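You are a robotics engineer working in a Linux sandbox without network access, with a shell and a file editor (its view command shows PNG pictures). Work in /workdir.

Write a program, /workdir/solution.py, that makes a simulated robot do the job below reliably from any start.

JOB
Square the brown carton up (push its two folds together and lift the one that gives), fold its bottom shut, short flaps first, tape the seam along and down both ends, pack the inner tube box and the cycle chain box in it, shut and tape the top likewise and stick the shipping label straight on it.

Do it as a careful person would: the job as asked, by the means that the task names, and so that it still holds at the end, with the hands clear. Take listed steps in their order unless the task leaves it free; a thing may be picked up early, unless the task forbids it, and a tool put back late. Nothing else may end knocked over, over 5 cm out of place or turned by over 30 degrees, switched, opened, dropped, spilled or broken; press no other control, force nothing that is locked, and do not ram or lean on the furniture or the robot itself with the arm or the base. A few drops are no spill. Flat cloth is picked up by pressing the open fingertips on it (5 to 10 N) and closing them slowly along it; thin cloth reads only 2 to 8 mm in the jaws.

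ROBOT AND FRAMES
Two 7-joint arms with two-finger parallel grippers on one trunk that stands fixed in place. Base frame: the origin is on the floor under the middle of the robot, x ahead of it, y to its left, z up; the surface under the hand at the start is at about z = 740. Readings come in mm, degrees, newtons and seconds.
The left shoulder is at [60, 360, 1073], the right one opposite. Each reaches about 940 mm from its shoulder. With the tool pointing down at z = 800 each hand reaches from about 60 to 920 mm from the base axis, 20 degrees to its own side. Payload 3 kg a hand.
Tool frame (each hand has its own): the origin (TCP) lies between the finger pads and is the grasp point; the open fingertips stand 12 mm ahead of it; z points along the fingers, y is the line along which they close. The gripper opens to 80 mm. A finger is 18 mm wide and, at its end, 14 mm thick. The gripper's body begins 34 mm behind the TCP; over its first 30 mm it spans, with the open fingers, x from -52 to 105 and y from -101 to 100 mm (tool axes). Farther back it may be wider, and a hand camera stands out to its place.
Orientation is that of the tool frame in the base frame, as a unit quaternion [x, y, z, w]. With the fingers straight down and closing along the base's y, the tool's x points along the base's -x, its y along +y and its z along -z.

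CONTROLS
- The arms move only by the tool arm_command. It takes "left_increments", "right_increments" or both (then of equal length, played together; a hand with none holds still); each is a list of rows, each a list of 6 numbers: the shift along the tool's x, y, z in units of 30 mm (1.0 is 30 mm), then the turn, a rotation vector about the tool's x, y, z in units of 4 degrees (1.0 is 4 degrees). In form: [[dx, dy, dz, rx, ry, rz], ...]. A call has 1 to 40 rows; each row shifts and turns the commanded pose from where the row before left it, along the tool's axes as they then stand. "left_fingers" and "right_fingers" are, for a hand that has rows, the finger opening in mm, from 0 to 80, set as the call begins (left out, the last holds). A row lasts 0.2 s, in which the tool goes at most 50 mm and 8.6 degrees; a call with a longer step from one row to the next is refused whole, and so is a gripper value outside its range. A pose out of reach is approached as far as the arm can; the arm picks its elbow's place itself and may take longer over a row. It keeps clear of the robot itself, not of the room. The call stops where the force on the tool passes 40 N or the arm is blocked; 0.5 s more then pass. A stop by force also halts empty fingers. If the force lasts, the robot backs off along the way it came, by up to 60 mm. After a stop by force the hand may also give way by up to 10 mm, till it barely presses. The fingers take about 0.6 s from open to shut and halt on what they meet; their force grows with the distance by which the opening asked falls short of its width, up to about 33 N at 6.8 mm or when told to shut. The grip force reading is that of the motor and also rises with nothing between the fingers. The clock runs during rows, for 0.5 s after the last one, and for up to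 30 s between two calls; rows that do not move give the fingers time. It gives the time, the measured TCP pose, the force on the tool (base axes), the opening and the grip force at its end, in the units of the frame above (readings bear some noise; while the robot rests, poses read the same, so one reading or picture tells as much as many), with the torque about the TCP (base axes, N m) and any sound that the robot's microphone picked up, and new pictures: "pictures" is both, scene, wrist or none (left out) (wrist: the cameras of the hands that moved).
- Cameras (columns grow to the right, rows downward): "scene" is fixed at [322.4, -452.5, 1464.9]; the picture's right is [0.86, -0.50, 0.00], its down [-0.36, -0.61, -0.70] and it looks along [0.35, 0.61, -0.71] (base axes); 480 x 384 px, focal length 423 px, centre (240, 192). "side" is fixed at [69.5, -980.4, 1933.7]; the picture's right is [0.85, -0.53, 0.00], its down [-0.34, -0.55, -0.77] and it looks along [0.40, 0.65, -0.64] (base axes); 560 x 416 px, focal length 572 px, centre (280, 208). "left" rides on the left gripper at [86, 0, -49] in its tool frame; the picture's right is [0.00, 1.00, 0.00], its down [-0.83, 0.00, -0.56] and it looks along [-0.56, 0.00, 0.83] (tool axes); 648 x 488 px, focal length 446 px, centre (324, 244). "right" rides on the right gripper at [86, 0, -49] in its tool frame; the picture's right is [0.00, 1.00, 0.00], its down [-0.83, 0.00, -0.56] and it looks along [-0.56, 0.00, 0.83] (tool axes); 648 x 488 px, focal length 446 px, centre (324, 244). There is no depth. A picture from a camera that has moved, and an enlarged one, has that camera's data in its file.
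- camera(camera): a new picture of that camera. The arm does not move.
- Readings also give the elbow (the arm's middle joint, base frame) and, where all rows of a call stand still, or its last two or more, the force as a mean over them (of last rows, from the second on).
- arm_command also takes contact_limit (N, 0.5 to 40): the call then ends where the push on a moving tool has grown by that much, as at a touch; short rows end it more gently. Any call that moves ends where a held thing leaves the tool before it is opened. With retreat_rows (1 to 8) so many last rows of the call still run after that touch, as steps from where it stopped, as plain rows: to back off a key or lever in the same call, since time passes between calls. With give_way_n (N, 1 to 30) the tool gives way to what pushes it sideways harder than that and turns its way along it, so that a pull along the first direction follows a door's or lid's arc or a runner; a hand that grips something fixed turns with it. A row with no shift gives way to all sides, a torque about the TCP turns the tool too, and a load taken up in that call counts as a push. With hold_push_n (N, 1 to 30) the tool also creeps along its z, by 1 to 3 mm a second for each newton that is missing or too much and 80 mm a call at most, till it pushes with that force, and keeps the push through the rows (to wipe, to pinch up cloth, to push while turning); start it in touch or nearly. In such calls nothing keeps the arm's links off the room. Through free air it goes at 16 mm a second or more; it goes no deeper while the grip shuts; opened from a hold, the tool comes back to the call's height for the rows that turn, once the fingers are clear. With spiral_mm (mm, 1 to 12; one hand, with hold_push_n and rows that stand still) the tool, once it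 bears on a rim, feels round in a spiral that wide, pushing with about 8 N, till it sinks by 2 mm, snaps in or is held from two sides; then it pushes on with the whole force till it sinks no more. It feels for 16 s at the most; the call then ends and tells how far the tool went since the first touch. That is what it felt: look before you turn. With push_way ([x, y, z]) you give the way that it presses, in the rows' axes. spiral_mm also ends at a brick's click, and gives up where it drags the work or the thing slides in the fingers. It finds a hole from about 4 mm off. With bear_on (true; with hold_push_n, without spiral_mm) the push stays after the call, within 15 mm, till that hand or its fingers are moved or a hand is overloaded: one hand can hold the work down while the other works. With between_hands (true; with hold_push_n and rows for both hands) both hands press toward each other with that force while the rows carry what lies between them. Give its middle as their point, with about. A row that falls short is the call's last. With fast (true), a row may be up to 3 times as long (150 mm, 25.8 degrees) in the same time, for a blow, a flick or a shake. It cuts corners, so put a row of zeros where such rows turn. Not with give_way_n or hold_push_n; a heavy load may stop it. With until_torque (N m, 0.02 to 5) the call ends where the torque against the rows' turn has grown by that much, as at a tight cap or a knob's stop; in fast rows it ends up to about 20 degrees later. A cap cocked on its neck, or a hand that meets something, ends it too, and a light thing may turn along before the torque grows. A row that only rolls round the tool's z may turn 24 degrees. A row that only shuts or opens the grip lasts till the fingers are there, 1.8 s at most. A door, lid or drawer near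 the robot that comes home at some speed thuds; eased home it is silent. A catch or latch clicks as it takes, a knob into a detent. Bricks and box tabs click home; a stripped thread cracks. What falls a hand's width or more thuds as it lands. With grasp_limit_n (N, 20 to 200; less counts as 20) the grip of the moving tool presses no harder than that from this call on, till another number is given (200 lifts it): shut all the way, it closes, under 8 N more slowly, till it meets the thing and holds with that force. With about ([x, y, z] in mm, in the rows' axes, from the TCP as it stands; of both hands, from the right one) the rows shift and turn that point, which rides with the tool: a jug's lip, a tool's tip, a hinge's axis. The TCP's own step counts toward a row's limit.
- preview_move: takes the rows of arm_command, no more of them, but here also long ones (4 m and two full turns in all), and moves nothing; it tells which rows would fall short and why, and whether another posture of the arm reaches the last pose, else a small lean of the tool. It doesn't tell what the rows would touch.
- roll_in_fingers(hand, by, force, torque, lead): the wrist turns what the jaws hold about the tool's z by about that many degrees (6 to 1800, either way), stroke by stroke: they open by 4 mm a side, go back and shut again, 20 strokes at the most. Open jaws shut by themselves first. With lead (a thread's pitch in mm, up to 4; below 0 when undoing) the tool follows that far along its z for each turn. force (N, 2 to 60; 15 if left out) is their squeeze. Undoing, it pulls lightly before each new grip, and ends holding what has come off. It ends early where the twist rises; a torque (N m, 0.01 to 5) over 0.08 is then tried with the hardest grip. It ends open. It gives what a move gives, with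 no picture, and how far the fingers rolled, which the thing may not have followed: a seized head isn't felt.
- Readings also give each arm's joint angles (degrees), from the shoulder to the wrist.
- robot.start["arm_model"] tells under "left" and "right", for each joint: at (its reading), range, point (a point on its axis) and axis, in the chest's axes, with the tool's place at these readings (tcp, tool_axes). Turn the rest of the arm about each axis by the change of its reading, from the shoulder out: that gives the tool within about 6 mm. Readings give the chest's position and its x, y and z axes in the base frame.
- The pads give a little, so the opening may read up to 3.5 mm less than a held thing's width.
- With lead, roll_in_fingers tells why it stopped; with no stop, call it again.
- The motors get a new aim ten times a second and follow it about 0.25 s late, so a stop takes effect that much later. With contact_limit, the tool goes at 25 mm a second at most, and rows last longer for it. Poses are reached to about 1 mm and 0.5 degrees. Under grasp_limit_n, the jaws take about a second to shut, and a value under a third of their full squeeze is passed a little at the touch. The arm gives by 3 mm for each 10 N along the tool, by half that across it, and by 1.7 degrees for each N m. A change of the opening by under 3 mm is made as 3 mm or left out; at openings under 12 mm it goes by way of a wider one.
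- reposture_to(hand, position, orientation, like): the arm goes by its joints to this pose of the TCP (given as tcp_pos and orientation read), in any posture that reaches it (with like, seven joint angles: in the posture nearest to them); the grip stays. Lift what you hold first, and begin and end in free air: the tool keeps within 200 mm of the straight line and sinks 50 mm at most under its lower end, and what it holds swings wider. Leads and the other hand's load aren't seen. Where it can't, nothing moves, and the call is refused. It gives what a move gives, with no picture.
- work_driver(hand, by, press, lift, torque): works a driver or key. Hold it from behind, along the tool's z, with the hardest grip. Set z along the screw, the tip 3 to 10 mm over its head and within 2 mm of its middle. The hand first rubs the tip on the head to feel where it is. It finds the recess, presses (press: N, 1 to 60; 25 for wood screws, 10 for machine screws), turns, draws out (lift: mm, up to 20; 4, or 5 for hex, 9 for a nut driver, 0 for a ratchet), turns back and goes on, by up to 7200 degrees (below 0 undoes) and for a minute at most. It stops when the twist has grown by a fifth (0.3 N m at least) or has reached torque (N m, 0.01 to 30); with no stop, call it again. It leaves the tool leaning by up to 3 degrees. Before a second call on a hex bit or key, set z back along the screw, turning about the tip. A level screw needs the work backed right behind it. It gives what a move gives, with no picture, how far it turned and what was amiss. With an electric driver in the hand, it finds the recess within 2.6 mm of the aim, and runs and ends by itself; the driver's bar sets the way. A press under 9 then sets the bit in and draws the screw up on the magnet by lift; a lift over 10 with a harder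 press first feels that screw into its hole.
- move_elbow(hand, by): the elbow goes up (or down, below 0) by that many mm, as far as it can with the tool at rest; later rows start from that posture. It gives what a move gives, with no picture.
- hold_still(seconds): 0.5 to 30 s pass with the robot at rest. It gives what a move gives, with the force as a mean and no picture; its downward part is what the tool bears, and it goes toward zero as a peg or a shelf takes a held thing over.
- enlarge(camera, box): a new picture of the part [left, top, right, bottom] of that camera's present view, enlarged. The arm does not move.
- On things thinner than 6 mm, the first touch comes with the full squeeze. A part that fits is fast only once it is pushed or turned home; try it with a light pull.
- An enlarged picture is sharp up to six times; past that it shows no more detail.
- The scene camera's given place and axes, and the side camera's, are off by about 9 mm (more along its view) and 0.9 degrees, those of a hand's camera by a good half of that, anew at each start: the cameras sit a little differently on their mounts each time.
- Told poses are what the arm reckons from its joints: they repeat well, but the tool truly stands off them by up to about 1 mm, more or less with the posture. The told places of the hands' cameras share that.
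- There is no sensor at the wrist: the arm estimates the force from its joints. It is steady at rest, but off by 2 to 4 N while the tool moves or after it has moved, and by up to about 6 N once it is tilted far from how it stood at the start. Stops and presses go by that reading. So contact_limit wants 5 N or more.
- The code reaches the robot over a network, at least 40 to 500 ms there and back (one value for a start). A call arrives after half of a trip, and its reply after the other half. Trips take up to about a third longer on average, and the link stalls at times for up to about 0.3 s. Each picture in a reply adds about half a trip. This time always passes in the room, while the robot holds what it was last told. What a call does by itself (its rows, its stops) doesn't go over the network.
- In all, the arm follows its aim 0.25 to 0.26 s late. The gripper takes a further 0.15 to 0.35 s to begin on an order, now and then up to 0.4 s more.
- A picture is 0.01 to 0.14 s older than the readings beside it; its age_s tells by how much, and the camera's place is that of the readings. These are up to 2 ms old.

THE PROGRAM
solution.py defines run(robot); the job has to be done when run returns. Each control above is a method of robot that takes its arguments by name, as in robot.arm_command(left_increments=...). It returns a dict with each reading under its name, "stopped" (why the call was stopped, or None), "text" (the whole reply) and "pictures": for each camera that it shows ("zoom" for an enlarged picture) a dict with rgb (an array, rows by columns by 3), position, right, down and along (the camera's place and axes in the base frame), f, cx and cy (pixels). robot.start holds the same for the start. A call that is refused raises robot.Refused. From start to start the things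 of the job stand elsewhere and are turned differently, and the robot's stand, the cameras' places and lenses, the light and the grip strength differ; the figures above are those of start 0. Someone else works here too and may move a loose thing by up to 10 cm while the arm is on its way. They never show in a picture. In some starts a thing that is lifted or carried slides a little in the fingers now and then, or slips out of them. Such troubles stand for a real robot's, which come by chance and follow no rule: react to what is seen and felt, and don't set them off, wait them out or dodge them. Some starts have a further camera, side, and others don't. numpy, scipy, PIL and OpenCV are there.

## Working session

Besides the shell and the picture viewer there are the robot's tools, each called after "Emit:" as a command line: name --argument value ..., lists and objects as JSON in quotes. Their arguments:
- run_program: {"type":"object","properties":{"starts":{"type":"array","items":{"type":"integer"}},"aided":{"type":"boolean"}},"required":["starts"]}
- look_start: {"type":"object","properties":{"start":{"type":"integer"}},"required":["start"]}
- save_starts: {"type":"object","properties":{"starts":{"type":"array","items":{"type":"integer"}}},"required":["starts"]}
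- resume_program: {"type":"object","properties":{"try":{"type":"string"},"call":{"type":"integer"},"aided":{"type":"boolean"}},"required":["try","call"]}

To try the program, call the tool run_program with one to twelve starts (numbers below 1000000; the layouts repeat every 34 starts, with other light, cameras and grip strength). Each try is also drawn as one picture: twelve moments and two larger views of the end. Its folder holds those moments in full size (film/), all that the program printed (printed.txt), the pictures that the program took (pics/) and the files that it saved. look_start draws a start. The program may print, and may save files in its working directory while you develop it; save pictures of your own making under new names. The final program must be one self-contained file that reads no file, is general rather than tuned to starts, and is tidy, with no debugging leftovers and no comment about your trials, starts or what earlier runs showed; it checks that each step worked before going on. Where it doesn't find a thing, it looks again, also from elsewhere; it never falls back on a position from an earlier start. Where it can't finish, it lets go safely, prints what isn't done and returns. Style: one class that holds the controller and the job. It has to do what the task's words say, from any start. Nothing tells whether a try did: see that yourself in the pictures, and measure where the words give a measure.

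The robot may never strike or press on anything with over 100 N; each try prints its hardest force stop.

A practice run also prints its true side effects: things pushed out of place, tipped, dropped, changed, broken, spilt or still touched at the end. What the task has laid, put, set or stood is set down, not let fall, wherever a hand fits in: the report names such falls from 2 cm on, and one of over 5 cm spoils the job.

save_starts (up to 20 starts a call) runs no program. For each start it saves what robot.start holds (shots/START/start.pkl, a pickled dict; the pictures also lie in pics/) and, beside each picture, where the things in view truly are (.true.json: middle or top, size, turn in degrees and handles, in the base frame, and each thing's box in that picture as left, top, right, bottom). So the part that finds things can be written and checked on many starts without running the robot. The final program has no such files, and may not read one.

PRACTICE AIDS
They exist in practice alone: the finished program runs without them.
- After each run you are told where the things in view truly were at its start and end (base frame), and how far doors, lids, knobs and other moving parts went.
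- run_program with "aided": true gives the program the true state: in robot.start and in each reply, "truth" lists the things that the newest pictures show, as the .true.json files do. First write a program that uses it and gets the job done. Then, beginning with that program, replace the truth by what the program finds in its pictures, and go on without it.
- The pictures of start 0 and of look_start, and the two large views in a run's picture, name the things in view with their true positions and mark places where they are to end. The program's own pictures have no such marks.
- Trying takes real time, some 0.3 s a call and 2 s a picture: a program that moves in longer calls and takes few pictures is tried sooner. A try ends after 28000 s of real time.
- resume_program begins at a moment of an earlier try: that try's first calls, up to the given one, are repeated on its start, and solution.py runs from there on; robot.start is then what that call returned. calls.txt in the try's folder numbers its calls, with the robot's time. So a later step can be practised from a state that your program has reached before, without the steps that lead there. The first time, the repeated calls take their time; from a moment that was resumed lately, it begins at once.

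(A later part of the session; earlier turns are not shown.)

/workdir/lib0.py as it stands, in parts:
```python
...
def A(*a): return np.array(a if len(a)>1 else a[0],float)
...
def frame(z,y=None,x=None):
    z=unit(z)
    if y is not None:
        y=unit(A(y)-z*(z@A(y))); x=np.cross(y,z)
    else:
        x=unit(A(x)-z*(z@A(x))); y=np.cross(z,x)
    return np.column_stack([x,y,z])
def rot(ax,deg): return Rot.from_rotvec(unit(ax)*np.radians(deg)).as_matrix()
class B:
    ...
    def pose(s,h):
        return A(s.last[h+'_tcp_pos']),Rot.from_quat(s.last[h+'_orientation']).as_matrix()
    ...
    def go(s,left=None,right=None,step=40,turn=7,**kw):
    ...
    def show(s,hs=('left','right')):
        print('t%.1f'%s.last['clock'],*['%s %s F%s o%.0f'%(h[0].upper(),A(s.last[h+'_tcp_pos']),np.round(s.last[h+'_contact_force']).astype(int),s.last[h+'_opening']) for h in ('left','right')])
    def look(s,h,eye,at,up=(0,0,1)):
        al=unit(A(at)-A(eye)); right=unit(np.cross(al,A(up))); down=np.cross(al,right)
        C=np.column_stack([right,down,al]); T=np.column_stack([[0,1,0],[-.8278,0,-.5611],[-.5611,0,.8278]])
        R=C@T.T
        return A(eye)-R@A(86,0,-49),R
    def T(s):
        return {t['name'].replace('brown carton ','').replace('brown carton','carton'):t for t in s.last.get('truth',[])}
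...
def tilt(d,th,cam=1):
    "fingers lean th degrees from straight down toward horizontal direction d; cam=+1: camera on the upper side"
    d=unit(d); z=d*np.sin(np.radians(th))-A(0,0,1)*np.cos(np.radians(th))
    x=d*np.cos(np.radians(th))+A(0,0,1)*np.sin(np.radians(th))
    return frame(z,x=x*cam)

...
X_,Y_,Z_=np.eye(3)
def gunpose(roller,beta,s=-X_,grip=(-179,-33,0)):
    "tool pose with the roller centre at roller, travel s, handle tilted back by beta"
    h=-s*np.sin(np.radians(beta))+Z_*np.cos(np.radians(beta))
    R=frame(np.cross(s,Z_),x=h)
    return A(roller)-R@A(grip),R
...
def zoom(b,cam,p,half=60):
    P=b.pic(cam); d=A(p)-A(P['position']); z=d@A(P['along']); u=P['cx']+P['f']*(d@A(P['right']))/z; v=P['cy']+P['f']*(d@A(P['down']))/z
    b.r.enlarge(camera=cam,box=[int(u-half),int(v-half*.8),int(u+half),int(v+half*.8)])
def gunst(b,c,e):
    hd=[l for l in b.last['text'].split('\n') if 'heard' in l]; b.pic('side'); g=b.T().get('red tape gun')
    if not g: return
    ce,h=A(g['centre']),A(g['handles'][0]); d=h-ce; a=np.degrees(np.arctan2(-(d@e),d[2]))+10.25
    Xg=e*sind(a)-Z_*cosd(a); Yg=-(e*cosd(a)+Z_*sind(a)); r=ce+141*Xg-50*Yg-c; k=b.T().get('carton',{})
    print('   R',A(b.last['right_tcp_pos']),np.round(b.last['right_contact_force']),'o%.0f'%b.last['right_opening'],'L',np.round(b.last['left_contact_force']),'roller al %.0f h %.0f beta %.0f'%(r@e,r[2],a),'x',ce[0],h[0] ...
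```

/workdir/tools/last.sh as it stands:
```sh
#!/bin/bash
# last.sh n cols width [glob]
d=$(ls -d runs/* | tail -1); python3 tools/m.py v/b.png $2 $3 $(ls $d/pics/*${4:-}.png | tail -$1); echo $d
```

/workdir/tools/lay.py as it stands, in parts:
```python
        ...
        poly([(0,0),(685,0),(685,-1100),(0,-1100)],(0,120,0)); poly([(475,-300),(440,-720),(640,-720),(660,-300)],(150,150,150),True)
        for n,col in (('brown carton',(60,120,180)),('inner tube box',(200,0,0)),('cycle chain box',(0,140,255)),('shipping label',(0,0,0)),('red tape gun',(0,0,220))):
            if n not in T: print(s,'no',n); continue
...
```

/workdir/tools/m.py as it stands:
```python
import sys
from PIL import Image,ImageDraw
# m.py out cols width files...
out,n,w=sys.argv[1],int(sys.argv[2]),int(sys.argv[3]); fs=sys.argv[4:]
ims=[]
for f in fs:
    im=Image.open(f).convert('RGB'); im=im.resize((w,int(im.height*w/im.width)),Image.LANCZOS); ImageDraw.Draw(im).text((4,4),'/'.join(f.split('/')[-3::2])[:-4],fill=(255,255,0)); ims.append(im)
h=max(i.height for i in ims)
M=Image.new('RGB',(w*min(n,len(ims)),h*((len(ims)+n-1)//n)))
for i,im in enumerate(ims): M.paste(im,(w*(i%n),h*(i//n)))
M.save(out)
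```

```bash
cd /workdir
cat > exp.py <<'E'
def main(robot):
    b=B(robot); b.quiet=True
    c=A(525,89,909); e=Y_
    P=lambda al,h,be:gunpose(c+e*al+Z_*h-X_*3,be,s=e)
    b.go(left=[(b.cmd['left'][0]+Z_*240,None),(A(560,300,1290),None)])
    b.go(right=[P(160,50,-17),P(-100,50,10),P(-220,130,30)],step=25); b.show()
    G=rot(Z_,5); p=A(602,-183,769)+G@A(-38,-17,0); R=frame(-Z_,x=-G[:,0])
    b.last=robot.reposture_to(hand='right',position=list(p+Z_*350),orientation=list(Rot.from_matrix(R).as_quat()),like=[0,-8,10,113,1,75,5]); b.cmd['right']=b.pose('right'); b.show()
    b.go(right=[(p+Z_*40,R)],step=20); b.pic('side'); print(b.T().get('red tape gun'))
    b.go(right=[(p+Z_*1,R)],step=5); b.show(); b.grip('right',50); b.go(right=[(p+Z_*300,R)]); b.pic('side'); print(b.T().get('red tape gun'))
    b.go(left=[(A(560,330,1100),tilt(-Y_,0,1))]); 
    b.go(left=[b.look('left',(540,330,1000),(525,200,880),up=Z_)]); b.pic('left')
    b.go(left=[(A(520,400,1000),tilt(X_,0,1))]); b.pic('left')
    b.go(left=[(A(590,435,850),tilt(X_,30,1))]); b.pic('left'); zoom(b,'side',(683,435,815),30)
    print(b.T().get('shipping label'))
E
cat kin.py lib0.py exp.py > solution.py; tail -1 runs/045_start9/calls.txt
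```

```text
141 279.8 s camera
```

Emit:
resume_program --try "045_start9" --call 141 --aided true

```text
start 9: the program ran to its end; ended at 299 s after 5 calls; force stops 0; side effects: none; picture: runs/046_start9/film.png
truly, at the start (base frame, mm): brown carton middle [578.0, 195.0, 742.0], turned -90.0 degrees; inner tube box middle [561.0, 505.0, 764.0], turned -116.0 degrees; brown carton inside top [538.0, 195.0, 818.0], turned -90.0 degrees; cycle chain box middle [463.0, 425.0, 756.0], turned -95.0 degrees; shipping label middle [683.0, 435.0, 815.0], turned -90.0 degrees; brown carton back bottom flap middle [494.0, 45.0, 751.0], turned to 0.0 degrees (shut 90.0, open 0.0); brown carton back wall middle [578.0, 45.0, 751.0], turned to 178.0 degrees (shut 90.0, open 0.0); brown carton front bottom flap middle [494.0, 195.0, 742.0], turned to 0.0 degrees (shut 90.0, open 0.0); brown carton left bottom flap middle [498.0, 230.0, 748.0], turned to 0.0 degrees (shut 90.0, open 0.0); brown carton left wall middle [578.0, 230.0, 748.0], turned to 2.0 degrees (shut 90.0, open 0.0); brown carton back top flap middle [662.0, 45.0, 751.0], turned to 0.0 degrees (shut 90.0, open 0.0); brown carton front top flap middle [662.0, 195.0, 742.0], turned to 0.0 degrees (shut 90.0, open 0.0); red tape gun middle [602.0, -183.0, 769.0], turned 5.0 degrees; brown carton left top flap middle [658.0, 230.0, 748.0], turned to 0.0 degrees (shut 90.0, open 0.0)
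truly, at the end (base frame, mm): brown carton middle [447.0, 89.0, 861.0], turned -90.0 degrees; inner tube box middle [561.0, 505.0, 764.0], turned -116.0 degrees; brown carton inside top [523.0, 89.0, 901.0], turned -90.0 degrees; cycle chain box middle [463.0, 425.0, 756.0], turned -95.0 degrees; shipping label middle [683.0, 435.0, 815.0], turned -90.0 degrees; red tape gun middle [565.0, -205.0, 769.0], turned 2.0 degrees; brown carton right wall middle [524.0, -23.0, 861.0], turned to 89.8 degrees (shut 90.0, open 0.0); brown carton right bottom flap middle [524.0, 16.0, 903.0], turned to 90.0 degrees (shut 90.0, open 0.0); brown carton right top flap middle [524.0, -23.0, 782.0], turned to 0.0 degrees (shut 90.0, open 0.0); hub cone middle [588.0, -365.0, 747.0], turned -90.0 degrees; axle nut middle [663.0, -365.0, 744.0], turned -90.0 degrees; brown carton back bottom flap middle [562.0, 89.0, 907.0], turned to 90.3 degrees (shut 90.0, open 0.0); brown carton back wall middle [600.0, 90.0, 861.0], turned to 90.2 degrees (shut 90.0, open 0.0); brown carton front bottom flap middle [485.0, 89.0, 907.0], turned to 90.2 degrees (shut 90.0, open 0.0); brown carton back top flap middle [599.0, 90.0, 778.0], turned to 1.2 degrees (shut 90.0, open 0.0); brown carton left bottom flap middle [523.0, 163.0, 903.0], turned to 90.0 degrees (shut 90.0, open 0.0)
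truly, parts that move: brown carton back bottom flap turns from 90 (shut) to 0 (open) degrees: 0 at the start, 0 to 90.3 on the way, 90.3 at the end; brown carton back wall turns from 90 (shut) to 0 (open) degrees: 178 at the start, 90.2 to 178 on the way, 90.2 at the end; brown carton front bottom flap turns from 90 (shut) to 0 (open) degrees: 0 at the start, 0 to 90.3 on the way, 90.2 at the end; brown carton left bottom flap turns from 90 (shut) to 0 (open) degrees: 0 at the start, 0 to 90 on the way, 90 at the end; brown carton left wall turns from 90 (shut) to 0 (open) degrees: 2 at the start, 2 to 89.8 on the way, 89.8 at the end; brown carton back top flap turns from 90 (shut) to 0 (open) degrees: 0 at the start, 0 to 2.6 on the way, 1.2 at the end; brown carton front top flap turns from 90 (shut) to 0 (open) degrees: 0 at the start, 0 to 0 on the way, 0 at the end; brown carton left top flap turns from 90 (shut) to 0 (open) degrees: 0 at the start, 0 to 0 on the way, 0 at the end
t290.3 L [ 562.6  302.5 1280.8] F[ 1 -1  1] o70 R [ 520.7 -248.7 1177.2] F[-1  3 -8] o22
t295.1 L [ 562.6  302.6 1280.7] F[0 0 2] o70 R [ 566.2 -202.9 1118.7] F[ 3 -2 -5] o22
STOP stopped in row 11 (right hand): the held thing left the tool; the commanded pose is now th
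t298.1 L [ 562.4  302.5 1280.9] F[1 0 1] o70 R [ 566.3 -202.8  914. ] F[ 2  0 -3] o0
    C [447.0, 89.0, 861.0] -90.0 90 Kbf=90 Ktf=1 Kw=90 fbf=90 lbf=90 rbf=90 rtf=0 rw=90
aborted
```

```bash
cd /workdir; bash tools/last.sh 6 3 640
```

```text
runs/046_start9
```

View /workdir/v/b.png

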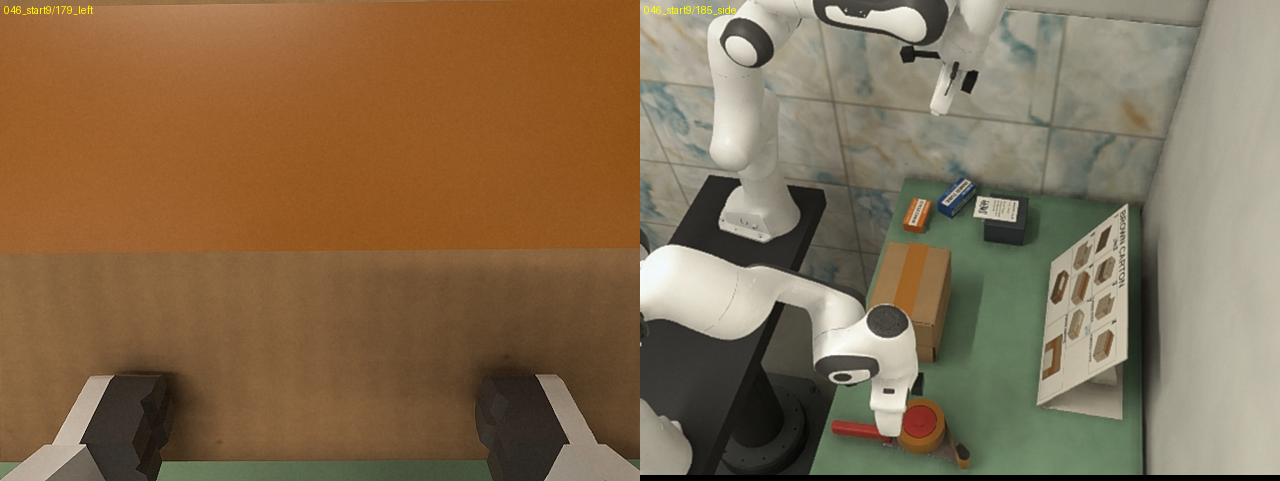

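View /workdir/runs/046_start9/film.png

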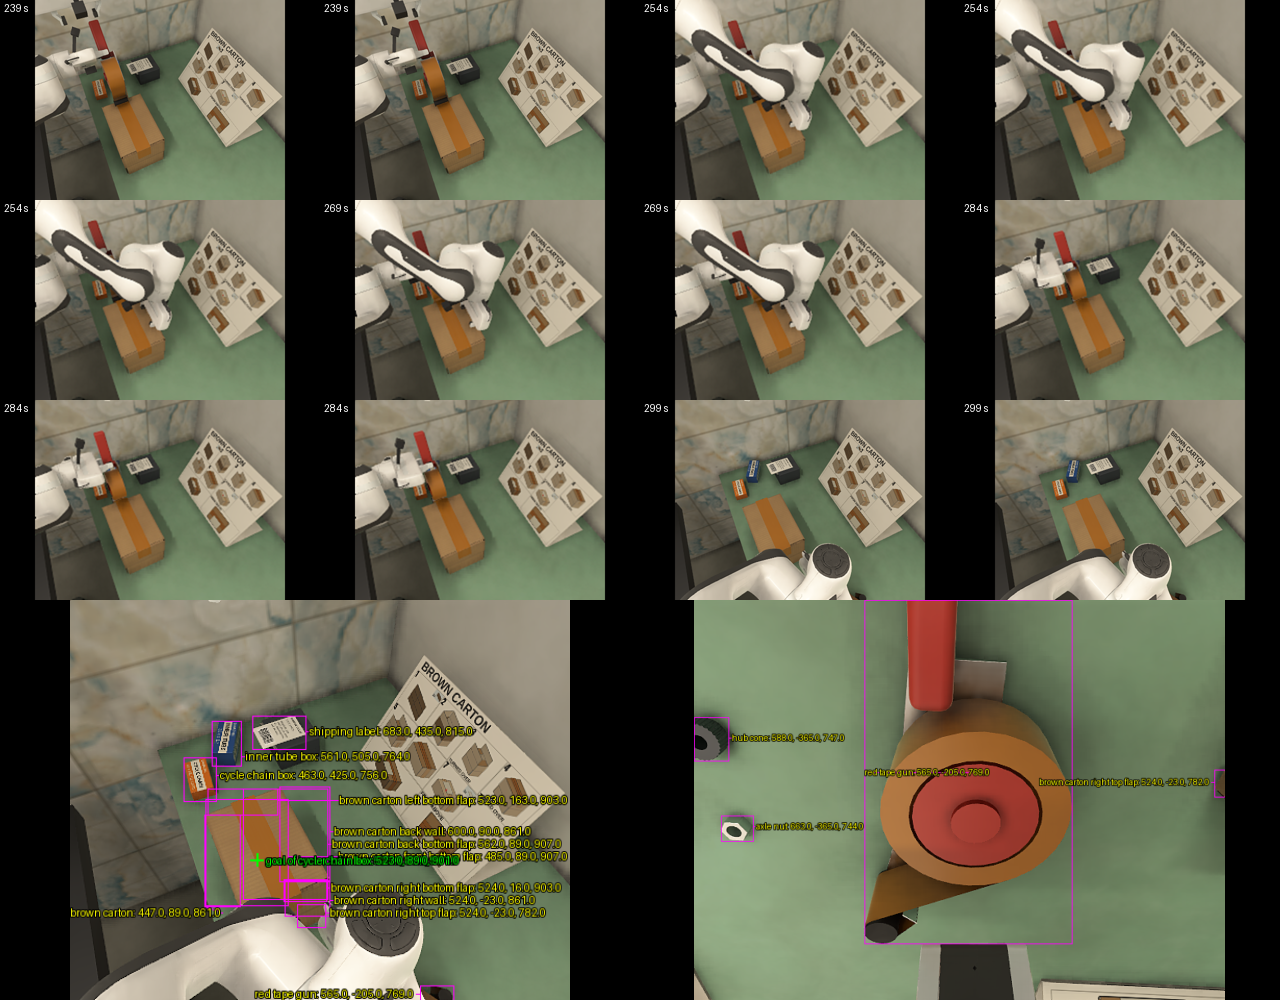

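```bash
cd /workdir
cat >> lib0.py <<'E'
def gunrel(b,tag=''):
    b.pic('right'); g=b.T().get('red tape gun'); p,R=b.pose('right')
    if g: print(tag,'TCP',p,'centre',R.T@(A(g['centre'])-p),'handle',R.T@(A(g['handles'][0])-p),'tilt',g['tilt'],'o',b.last['right_opening'],'F',b.last['right_contact_force'],'T',b.last['right_ft_torque'],b.last['right_finger_force'])
E
cat > exp.py <<'E'
def main(robot):
    b=B(robot); b.quiet=True; b.abort=False
    c=A(525,89,909); e=Y_
    P=lambda al,h,be:gunpose(c+e*al+Z_*h-X_*3,be,s=e)
    gunrel(b)
    b.go(left=[(b.cmd['left'][0]+Z_*240,None),(A(560,300,1290),None)])
    b.go(right=[P(160,50,-17),P(-100,50,10),P(-220,130,30)],step=25); gunrel(b)
    G=rot(Z_,5); p=A(602,-183,769)+G@A(-38,-17,0); R=frame(-Z_,x=-G[:,0])
    b.last=robot.reposture_to(hand='right',position=list(p+Z_*350),orientation=list(Rot.from_matrix(R).as_quat()),like=[0,-8,10,113,1,75,5]); b.cmd['right']=b.pose('right'); gunrel(b)
    for i in range(3):
        b.last=robot.hold_still(seconds=1); gunrel(b)
    b.pic('side')
E
cat kin.py lib0.py exp.py > solution.py
```

```text
(no output)
```

Emit:
resume_program --try "045_start9" --call 141 --aided true

```text
start 9: the program ran to its end; ended at 303 s after 13 calls; force stops 0; side effects: spares gun is still touched; picture: runs/047_start9/film.png
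truly, at the start (base frame, mm): brown carton middle [578.0, 195.0, 742.0], turned -90.0 degrees; inner tube box middle [561.0, 505.0, 764.0], turned -116.0 degrees; brown carton inside top [538.0, 195.0, 818.0], turned -90.0 degrees; cycle chain box middle [463.0, 425.0, 756.0], turned -95.0 degrees; shipping label middle [683.0, 435.0, 815.0], turned -90.0 degrees; brown carton back bottom flap middle [494.0, 45.0, 751.0], turned to 0.0 degrees (shut 90.0, open 0.0); brown carton back wall middle [578.0, 45.0, 751.0], turned to 178.0 degrees (shut 90.0, open 0.0); brown carton front bottom flap middle [494.0, 195.0, 742.0], turned to 0.0 degrees (shut 90.0, open 0.0); brown carton left bottom flap middle [498.0, 230.0, 748.0], turned to 0.0 degrees (shut 90.0, open 0.0); brown carton left wall middle [578.0, 230.0, 748.0], turned to 2.0 degrees (shut 90.0, open 0.0); brown carton back top flap middle [662.0, 45.0, 751.0], turned to 0.0 degrees (shut 90.0, open 0.0); brown carton front top flap middle [662.0, 195.0, 742.0], turned to 0.0 degrees (shut 90.0, open 0.0); red tape gun middle [602.0, -183.0, 769.0], turned 5.0 degrees; brown carton left top flap middle [658.0, 230.0, 748.0], turned to 0.0 degrees (shut 90.0, open 0.0)
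truly, at the end (base frame, mm): inner tube box middle [561.0, 505.0, 764.0], turned -116.0 degrees; brown carton inside top [523.0, 89.0, 901.0], turned -90.0 degrees; cycle chain box middle [463.0, 425.0, 756.0], turned -95.0 degrees; shipping label middle [683.0, 435.0, 815.0], turned -90.0 degrees; red tape gun middle [606.0, -183.0, 1117.0], turned 5.0 degrees; brown carton right bottom flap middle [524.0, 16.0, 903.0], turned to 90.0 degrees (shut 90.0, open 0.0); brown carton right wall middle [524.0, -23.0, 861.0], turned to 89.8 degrees (shut 90.0, open 0.0); brown carton back bottom flap middle [562.0, 89.0, 907.0], turned to 90.3 degrees (shut 90.0, open 0.0); brown carton front bottom flap middle [485.0, 89.0, 907.0], turned to 90.2 degrees (shut 90.0, open 0.0); brown carton right top flap middle [524.0, -23.0, 782.0], turned to 0.0 degrees (shut 90.0, open 0.0); brown carton back wall middle [600.0, 90.0, 861.0], turned to 90.2 degrees (shut 90.0, open 0.0); hub cone middle [588.0, -365.0, 747.0], turned -90.0 degrees; axle nut middle [663.0, -365.0, 744.0], turned -90.0 degrees; ball ring middle [663.0, -445.0, 750.0], turned -90.0 degrees
truly, parts that move: brown carton back bottom flap turns from 90 (shut) to 0 (open) degrees: 0 at the start, 0 to 90.3 on the way, 90.3 at the end; brown carton back wall turns from 90 (shut) to 0 (open) degrees: 178 at the start, 90.2 to 178 on the way, 90.2 at the end; brown carton front bottom flap turns from 90 (shut) to 0 (open) degrees: 0 at the start, 0 to 90.2 on the way, 90.2 at the end; brown carton left bottom flap turns from 90 (shut) to 0 (open) degrees: 0 at the start, 0 to 0 on the way, 0 at the end; brown carton left wall turns from 90 (shut) to 0 (open) degrees: 2 at the start, 2 to 2 on the way, 2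 at the end; brown carton back top flap turns from 90 (shut) to 0 (open) degrees: 0 at the start, 0 to 2.5 on the way, 1.3 at the end; brown carton front top flap turns from 90 (shut) to 0 (open) degrees: 0 at the start, 0 to 0 on the way, 0 at the end; brown carton left top flap turns from 90 (shut) to 0 (open) degrees: 0 at the start, 0 to 0 on the way, 0 at the end
 TCP [ 517.8  270.4 1046. ] centre [-41.8  17.    1. ] handle [52.1  0.6  1.3] tilt 90 o 22.1 F [-2.8, 3.0, -9.0] T [-0.21, -0.33, -0.4] 34.1
 TCP [ 520.5 -249.7 1176.2] centre [-42.   17.6   0.6] handle [51.9  0.5  0.5] tilt 90 o 22.1 F [-2.3, 5.7, -8.2] T [-0.42, -0.56, -0.36] 34.1
 TCP [ 566.2 -203.2 1118.1] centre [-41.5  17.6   0.9] handle [52.4 -0.2  1.4] tilt 0 o 22.1 F [2.0, -2.5, -5.4] T [0.01, 0.52, 0.09] 33.5
 TCP [ 566.2 -203.6 1117.9] centre [-41.5  17.    0.8] handle [52.4  0.2  1. ] tilt 0 o 22.1 F [1.6, -2.4, -5.3] T [-0.04, 0.63, 0.14] 34.2
 TCP [ 566.2 -203.6 1118. ] centre [-41.5  17.    0.9] handle [52.4  0.2  1.1] tilt 0 o 22.1 F [1.7, -2.5, -5.4] T [-0.03, 0.65, 0.15] 34.4
 TCP [ 566.2 -203.6 1118. ] centre [-41.5  17.    0.9] handle [52.4  0.2  1.1] tilt 0 o 22.1 F [1.7, -2.4, -5.4] T [-0.05, 0.65, 0.14] 34.1
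```

```bash
cd /workdir; cat > exp.py <<'E'
def main(robot):
    b=B(robot); b.quiet=True; b.abort=False
    G=rot(Z_,5); p=A(602,-183,769)+G@A(-42,-17,0); R=frame(-Z_,x=-G[:,0])
    b.go(right=[(p+Z_*40,R)],step=20); gunrel(b)
    b.go(right=[(p+Z_*1,R)],step=5); gunrel(b); b.grip('right',50); b.go(right=[(p+Z_*300,R)]); b.pic('side'); print(b.T().get('red tape gun'))
    b.go(left=[(A(560,330,1100),tilt(-Y_,0,1))]); 
    b.go(left=[b.look('left',(540,330,1000),(525,200,880),up=Z_)]); b.pic('left')
    b.go(left=[(A(520,400,1000),tilt(X_,0,1))]); b.pic('left')
    b.go(left=[(A(590,435,850),tilt(X_,30,1))]); b.pic('left'); zoom(b,'side',(683,435,815),30)
    print(b.T().get('shipping label')); print(b.last['left_joint angles'])
E
cat kin.py lib0.py exp.py > solution.py; tail -1 runs/047_start9/calls.txt
```

```text
154 302.8 s camera
```

Emit:
resume_program --try "047_start9" --call 154 --aided true

```text
start 9: the program ran to its end; ended at 330 s after 16 calls; force stops 0; side effects: none; picture: runs/048_start9/film.png
truly, at the start (base frame, mm): brown carton middle [578.0, 195.0, 742.0], turned -90.0 degrees; inner tube box middle [561.0, 505.0, 764.0], turned -116.0 degrees; brown carton inside top [538.0, 195.0, 818.0], turned -90.0 degrees; cycle chain box middle [463.0, 425.0, 756.0], turned -95.0 degrees; shipping label middle [683.0, 435.0, 815.0], turned -90.0 degrees; brown carton back bottom flap middle [494.0, 45.0, 751.0], turned to 0.0 degrees (shut 90.0, open 0.0); brown carton back wall middle [578.0, 45.0, 751.0], turned to 178.0 degrees (shut 90.0, open 0.0); brown carton front bottom flap middle [494.0, 195.0, 742.0], turned to 0.0 degrees (shut 90.0, open 0.0); brown carton left bottom flap middle [498.0, 230.0, 748.0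], turned to 0.0 degrees (shut 90.0, open 0.0); brown carton left wall middle [578.0, 230.0, 748.0], turned to 2.0 degrees (shut 90.0, open 0.0); brown carton back top flap middle [662.0, 45.0, 751.0], turned to 0.0 degrees (shut 90.0, open 0.0); brown carton front top flap middle [662.0, 195.0, 742.0], turned to 0.0 degrees (shut 90.0, open 0.0); red tape gun middle [602.0, -183.0, 769.0], turned 5.0 degrees; brown carton left top flap middle [658.0, 230.0, 748.0], turned to 0.0 degrees (shut 90.0, open 0.0)
truly, at the end (base frame, mm): brown carton middle [447.0, 89.0, 861.0], turned -90.0 degrees; inner tube box middle [561.0, 505.0, 764.0], turned -116.0 degrees; brown carton inside top [523.0, 89.0, 901.0], turned -90.0 degrees; cycle chain box middle [463.0, 425.0, 756.0], turned -95.0 degrees; shipping label middle [683.0, 435.0, 815.0], turned -90.0 degrees; brown carton left wall middle [523.0, 201.0, 861.0], turned to 89.8 degrees (shut 90.0, open 0.0); brown carton left top flap middle [523.0, 201.0, 782.0], turned to 0.0 degrees (shut 90.0, open 0.0); brown carton left bottom flap middle [523.0, 163.0, 903.0], turned to 90.0 degrees (shut 90.0, open 0.0); label feeder middle [709.0, 435.0, 777.0], turned -90.0 degrees; brown carton back bottom flap middle [562.0, 89.0, 907.0], turned to 90.3 degrees (shut 90.0, open 0.0); brown carton back wall middle [600.0, 90.0, 861.0], turned to 90.2 degrees (shut 90.0, open 0.0); brown carton front bottom flap middle [485.0, 89.0, 907.0], turned to 90.2 degrees (shut 90.0, open 0.0); brown carton back top flap middle [599.0, 90.0, 778.0], turned to 1.3 degrees (shut 90.0, open 0.0); brown carton right bottom flap middle [524.0, 16.0, 903.0], turned to 90.0 degrees (shut 90.0, open 0.0); brown carton right wall middle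 [524.0, -23.0, 861.0], turned to 89.8 degrees (shut 90.0, open 0.0); brown carton front top flap middle [447.0, 89.0, 778.0], turned to 0.2 degrees (shut 90.0, open 0.0)
truly, parts that move: brown carton back bottom flap turns from 90 (shut) to 0 (open) degrees: 0 at the start, 0 to 90.3 on the way, 90.3 at the end; brown carton back wall turns from 90 (shut) to 0 (open) degrees: 178 at the start, 90.2 to 178 on the way, 90.2 at the end; brown carton front bottom flap turns from 90 (shut) to 0 (open) degrees: 0 at the start, 0 to 90.2 on the way, 90.2 at the end; brown carton left bottom flap turns from 90 (shut) to 0 (open) degrees: 0 at the start, 0 to 90 on the way, 90 at the end; brown carton left wall turns from 90 (shut) to 0 (open) degrees: 2 at the start, 2 to 89.8 on the way, 89.8 at the end; brown carton back top flap turns from 90 (shut) to 0 (open) degrees: 0 at the start, 0 to 2.5 on the way, 1.3 at the end; brown carton front top flap turns from 90 (shut) to 0 (open) degrees: 0 at the start, 0 to 0.2 on the way, 0.2 at the end; brown carton left top flap turns from 90 (shut) to 0 (open) degrees: 0 at the start, 0 to 0 on the way, 0 at the end
 TCP [ 562.2 -203.8  809.7] centre [-41.5  17.2   0.9] handle [52.5 -0.6  0.5] tilt 0 o 22.1 F [1.1, -0.7, -6.7] T [-0.04, 0.29, -0.12] 34.5
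 TCP [ 561.1 -203.5  771. ] centre [-41.5  16.9   1.2] handle [52.3  0.1  0.8] tilt 0 o 22.1 F [0.5, -1.6, -6.3] T [0.08, 0.36, -0.18] 33.9
{'name': 'red tape gun', 'centre': [602.0, -183.0, 769.0], 'size': [307.0, 125.0, 58.0], 'yaw': 5.0, 'tilt': 0, 'foot_top_z': [740.0, 798.0], 'handles': [[510.0, -209.0, 769.0]]}
STOP stopped in row 1 (left hand): the arm was blocked (forearm on something outside); the comm
STOP stopped in row 7 (left hand): the arm was blocked; the commanded pose is now the measured 
{'name': 'shipping label', 'centre': [683.0, 435.0, 815.0], 'size': [76.0, 114.0, 0.0], 'yaw': -90.0, 'tilt': 0, 'foot_top_z': [814.0, 816.0]}
[-33.4, 18.5, 17.8, 136.3, 78.3, 64.3, 39.9]
```

```bash
cd /workdir; bash tools/last.sh 6 3 640
```

```text
runs/048_start9
```

View /workdir/v/b.png

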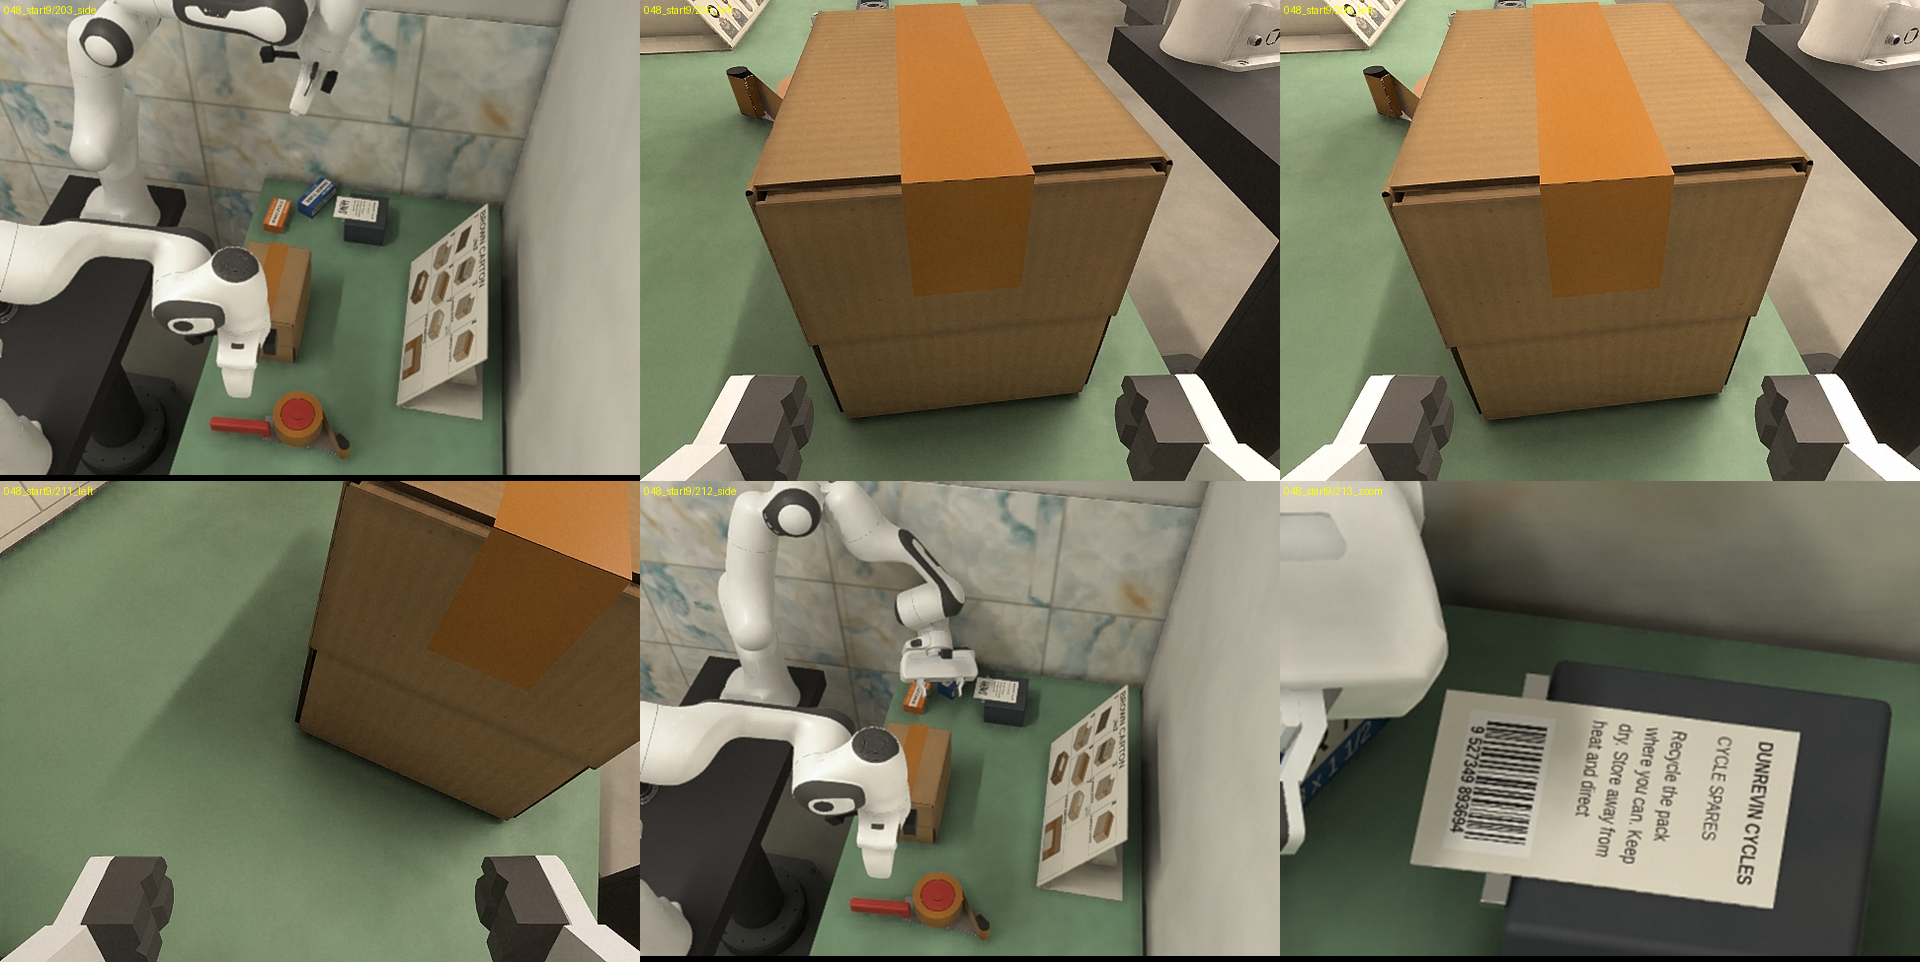

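```bash
cd /workdir
sed -n '/^def main/,$p' runs/026_start9/solution.py; cat runs/026_start9/printed.txt | cut -c1-170 | tail -24; sed -n '/^def main/,$p' runs/028_start9/solution.py;  cat runs/028_start9/printed.txt | cut -c1-170 | tail -30; sed -n 155,162p runs/048_start9/calls.txt
```

```text
def main(robot):
    b=B(robot); b.quiet=True
    b.pic('side'); square(b)
    T=b.T(); H=A(T['back bottom flap']['pivot']); u=rot(Z_,T['carton']['yaw'])@X_; v=np.cross(Z_,u)
    g=H-v*(75-14); R=frame(v,x=u)
    b.go(right=[(g-v*70+Z_*90,rot(u,-45)@R),(g-v*50,R)],left=[(A(400,400,1120),None)],right_fingers=70); print(b.last['right_joint angles'])
    b.go(right=[(g,R)],step=10); b.grip('right',0); b.st()
    W=A(597,80,968)
    way=[(g+Z_*60,R)]+[(g+Z_*(60+(1045-60-g[2])*sind(min(90,a*2)))+(W-g)*A(1,1,0)*a/90,rot(u,-a)@R) for a in range(10,91,10)]
    b.go(right=way,step=20,turn=5); b.pic('side'); b.st()
    R=frame(-Z_,x=-Y_); b.go(right=[(W+Z_*30,R),(W,R)],step=10); b.show(); b.st()
    d=-Y_; RL=tilt(d,62,1); H=A(W[0]-66,W[1]+111.5,903)
    P=lambda a,r:(flap_tcp(H,d,a,r,RL),RL)
    b.go(left=[(P(0,45)[0]-d*110+Z_*60,RL),(P(0,45)[0]-d*100,RL)],left_fingers=80); b.show(); print(b.last['left_joint angles'])
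    b.go(left=[P(0,45)],step=10); b.show(); b.st()
    for aa in ((0,15),(15,30),(30,60),(60,90),(90,115)):
        b.go(left=[P(a,np.interp(a,[30,70],[45,34])) for a in np.linspace(*aa,5)],step=8); b.show(); b.st()
    b.pic('side')
t33.4 L [577.9 170.  804.4] F[1 0 2] o40 R [578.3 -74.6 902.5] F[ 0 -2 -2] o40
    C [577.0, 8.0, 766.0] -90.0 13 Kbf=0 Ktf=0 Kw=64 ftf=0 lbf=0 ltf=0 lw=116 rbf=0 rtf=0 rw=116
t36.6 L [578.1 205.8 769.1] F[ 0 -1  0] o40 R [578.2 -74.6 903.4] F[ 0 -1 -3] o40
    C [577.0, 7.0, 742.0] -90.0 0 Kbf=0 Ktf=0 Kw=76 ftf=0 lbf=0 ltf=0 lw=104 rbf=0 rtf=0 rw=104
    C [577.0, 7.0, 742.0] -90.0 0 Kbf=0 Ktf=0 Kw=98 lbf=0 ltf=0 lw=82 rbf=0 rtf=0 rw=82
[34.8, 24.8, 28.9, 146.0, -120.6, 94.3, 73.9]
    C [576.0, 7.0, 742.0] -90.0 0 Kbf=0 Ktf=0 Kw=98 fbf=0 ftf=0 lbf=0 ltf=0 lw=82 rbf=0 rtf=0 rw=82
    C [447.0, 100.0, 932.0] -90.0 87 Kbf=-2 Ktf=0 Kw=98 fbf=0 ftf=0 lbf=0 ltf=0 lw=82 rbf=0 rtf=0 rw=82
t58.1 L [ 400.   398.3 1119.3] F[ 0 -1  2] o40 R [597.2  79.1 968.7] F[ 2  0 -2] o3
    C [445.0, 100.0, 861.0] -90.0 90 Kbf=-0 Ktf=0 Kw=98 fbf=0 ftf=0 lbf=0 ltf=0 lw=82 rbf=0 rtf=0 rw=82
t64.5 L [530.7 304.8 946.9] F[-2  1  4] o80 R [597.2  79.  969.3] F[ 0 -2 -2] o3
[11.7, 11.4, -25.1, 133.5, 66.4, 78.5, 34.7]
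t67.3 L [530.8 205.5 948. ] F[0 2 4] o80 R [597.2  78.9 968.8] F[ 0 -2 -2] o3
    C [443.0, 79.0, 861.0] -90.0 90 Kbf=-0 Ktf=0 Kw=90 fbf=0 ftf=0 lbf=3 ltf=0 lw=90 rbf=0 rtf=0 rw=90
t69.1 L [531.2 194.7 950.3] F[-1  6  4] o80 R [597.3  77.6 968.4] F[ 0 -5 -3] o3
    C [444.0, 69.0, 862.0] -90.0 90 Kbf=-0 Ktf=0 Kw=86 fbf=0 ftf=0 lbf=12 ltf=0 lw=94 rbf=0 rtf=0 rw=94
t71.0 L [531.4 182.5 950.3] F[-1  6  5] o80 R [597.9  76.7 968.4] F[ 0 -7 -2] o3
    C [445.0, 60.0, 861.0] -90.0 90 Kbf=-0 Ktf=0 Kw=83 fbf=0 ftf=0 lbf=22 ltf=0 lw=97 rbf=0 rtf=0 rw=97
t72.8 L [533.1 172.4 943.8] F[-7 15 25] o80 R [599.8  74.5 968.5] F[ 5 -9 -3] o3
    C [445.0, 59.0, 861.0] -90.0 90 Kbf=-2 Ktf=0 Kw=84 fbf=0 ftf=0 lbf=34 ltf=0 lw=96 rbf=0 rtf=0 rw=96
STOP stopped in row 4 (left hand): the force on the tool passed its limit at 44 N (the readings
t74.4 L [535.  172.7 944.5] F[-3  2  9] o80 R [601.7  72.1 968.4] F[ 4 -4 -3] o3
    C [448.0, 58.0, 862.0] -91.0 90 Kbf=-1 Ktf=1 Kw=84 fbf=0 ftf=0 lbf=29 ltf=0 lw=96 rbf=0 rtf=0 rw=96
aborted
def main(robot):
    b=B(robot); b.quiet=True
    p,R=b.cmd['right']; b.grip('right',40); b.go(right=[(p+Z_*60,R),(A(560,-200,1100),R)],left=[(A(520,340,1100),None)])
    b.pic('side'); c,u,w,sh=box(b); e=-u; c[2]=903; b.st()
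    def hand(sg,d,h):
        R=tilt(-sg*e,62,1)
        tip=c+sg*e*(112-d)+Z_*h
        return (tip-R@A(-7,0,11),R)
    both=lambda L,**k:b.go(left=[hand(1,*x) for x in L],right=[hand(-1,*x) for x in L],**k)
    both([(-60,110),(-35,50)],left_fingers=60,right_fingers=60); b.show()
    for L in ([(-8,50)],[(4,50)],[(16,48)],[(25,40)],[(25,25)],[(25,12)],[(25,0)],[(24,-12)]):
        both(L,step=6); b.show(); b.st()
    b.pic('side'); b.last=robot.hold_still(seconds=8)
    both([(24,30),(0,60),(-60,130)],step=15); b.pic('side'); b.st()
    C [446.0, 100.0, 861.0] -90.0 90 Kbf=-0 Kw=98 fbf=0 lbf=0 ltf=0 lw=82 rbf=0 rtf=0 rw=82
t70.1 L [521.4 243.5 964.2] F[-1 -1  2] o60 R [521.1 -64.4 964. ] F[-1  1 -1] o60
t72.0 L [521.3 216.5 963.9] F[-1  2  1] o60 R [520.5 -36.9 964.2] F[-1 -2  0] o60
    C [445.0, 92.0, 861.0] -91.0 90 Kbf=-0 Ktf=0 Kw=91 fbf=0 ftf=0 lbf=3 ltf=0 lw=89 rbf=3 rtf=0 rw=89
t73.2 L [520.7 205.4 964.1] F[0 3 2] o60 R [521.5 -26.5 965. ] F[-1 -4 -2] o60
    C [446.0, 90.0, 861.0] -90.0 90 Kbf=-0 Ktf=0 Kw=90 fbf=0 ftf=0 lbf=11 ltf=0 lw=90 rbf=11 rtf=0 rw=90
t74.5 L [521.6 194.  962.4] F[-1  2  4] o60 R [521.3 -14.9 962.2] F[ 2 -3  1] o60
    C [446.0, 90.0, 861.0] -90.0 90 Kbf=-0 Ktf=0 Kw=90 fbf=0 ftf=0 lbf=21 ltf=0 lw=90 rbf=22 rtf=0 rw=90
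t76.0 L [521.5 184.3 956.9] F[-2  2  9] o60 R [521.9  -5.4 956.9] F[ 2 -2  4] o60
    C [446.0, 90.0, 861.0] -90.0 90 Kbf=-0 Ktf=0 Kw=90 fbf=0 ftf=0 lbf=33 ltf=0 lw=90 rbf=32 rtf=0 rw=90
t77.5 L [521.7 183.  942.3] F[ 0  0 11] o60 R [521.5  -4.5 942.8] F[1 0 7] o60
    C [446.0, 90.0, 861.0] -90.0 90 Kbf=-0 Ktf=0 Kw=90 fbf=0 ftf=0 lbf=47 ltf=0 lw=90 rbf=46 rtf=0 rw=90
t78.9 L [521.2 181.4 930.6] F[ 0 -2 13] o60 R [520.8  -2.9 929.7] F[1 3 7] o60
    C [446.0, 90.0, 861.0] -90.0 90 Kbf=-0 Ktf=0 Kw=90 fbf=0 ftf=0 lbf=66 ltf=0 lw=90 rbf=67 rtf=0 rw=90
t80.1 L [521.3 183.4 917.8] F[ 0 -1 11] o60 R [520.9  -3.9 917.6] F[2 0 6] o60
    C [446.0, 90.0, 861.0] -90.0 90 Kbf=-0 Ktf=0 Kw=90 fbf=0 ftf=0 lbf=91 ltf=0 lw=90 rbf=93 rtf=0 rw=90
t81.5 L [521.5 183.2 906.4] F[-2 -3 14] o60 R [521.1  -3.1 906.4] F[ 0  4 10] o60
    C [446.0, 90.0, 861.0] -90.0 90 Kbf=-0 Ktf=0 Kw=90 fbf=0 ftf=0 lbf=116 ltf=0 lw=90 rbf=116 rtf=0 rw=90
    C [446.0, 90.0, 861.0] -90.0 90 Kbf=-0 Kw=90 fbf=0 ftf=0 lbf=69 ltf=0 lw=90 rbf=69 rtf=0 rw=90
155 308.1 s arm_command
156 308.4 s camera
157 311.0 s arm_command
158 311.3 s camera
159 313.6 s arm_command
160 316.0 s arm_command
161 316.3 s camera
162 320.0 s arm_command
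```

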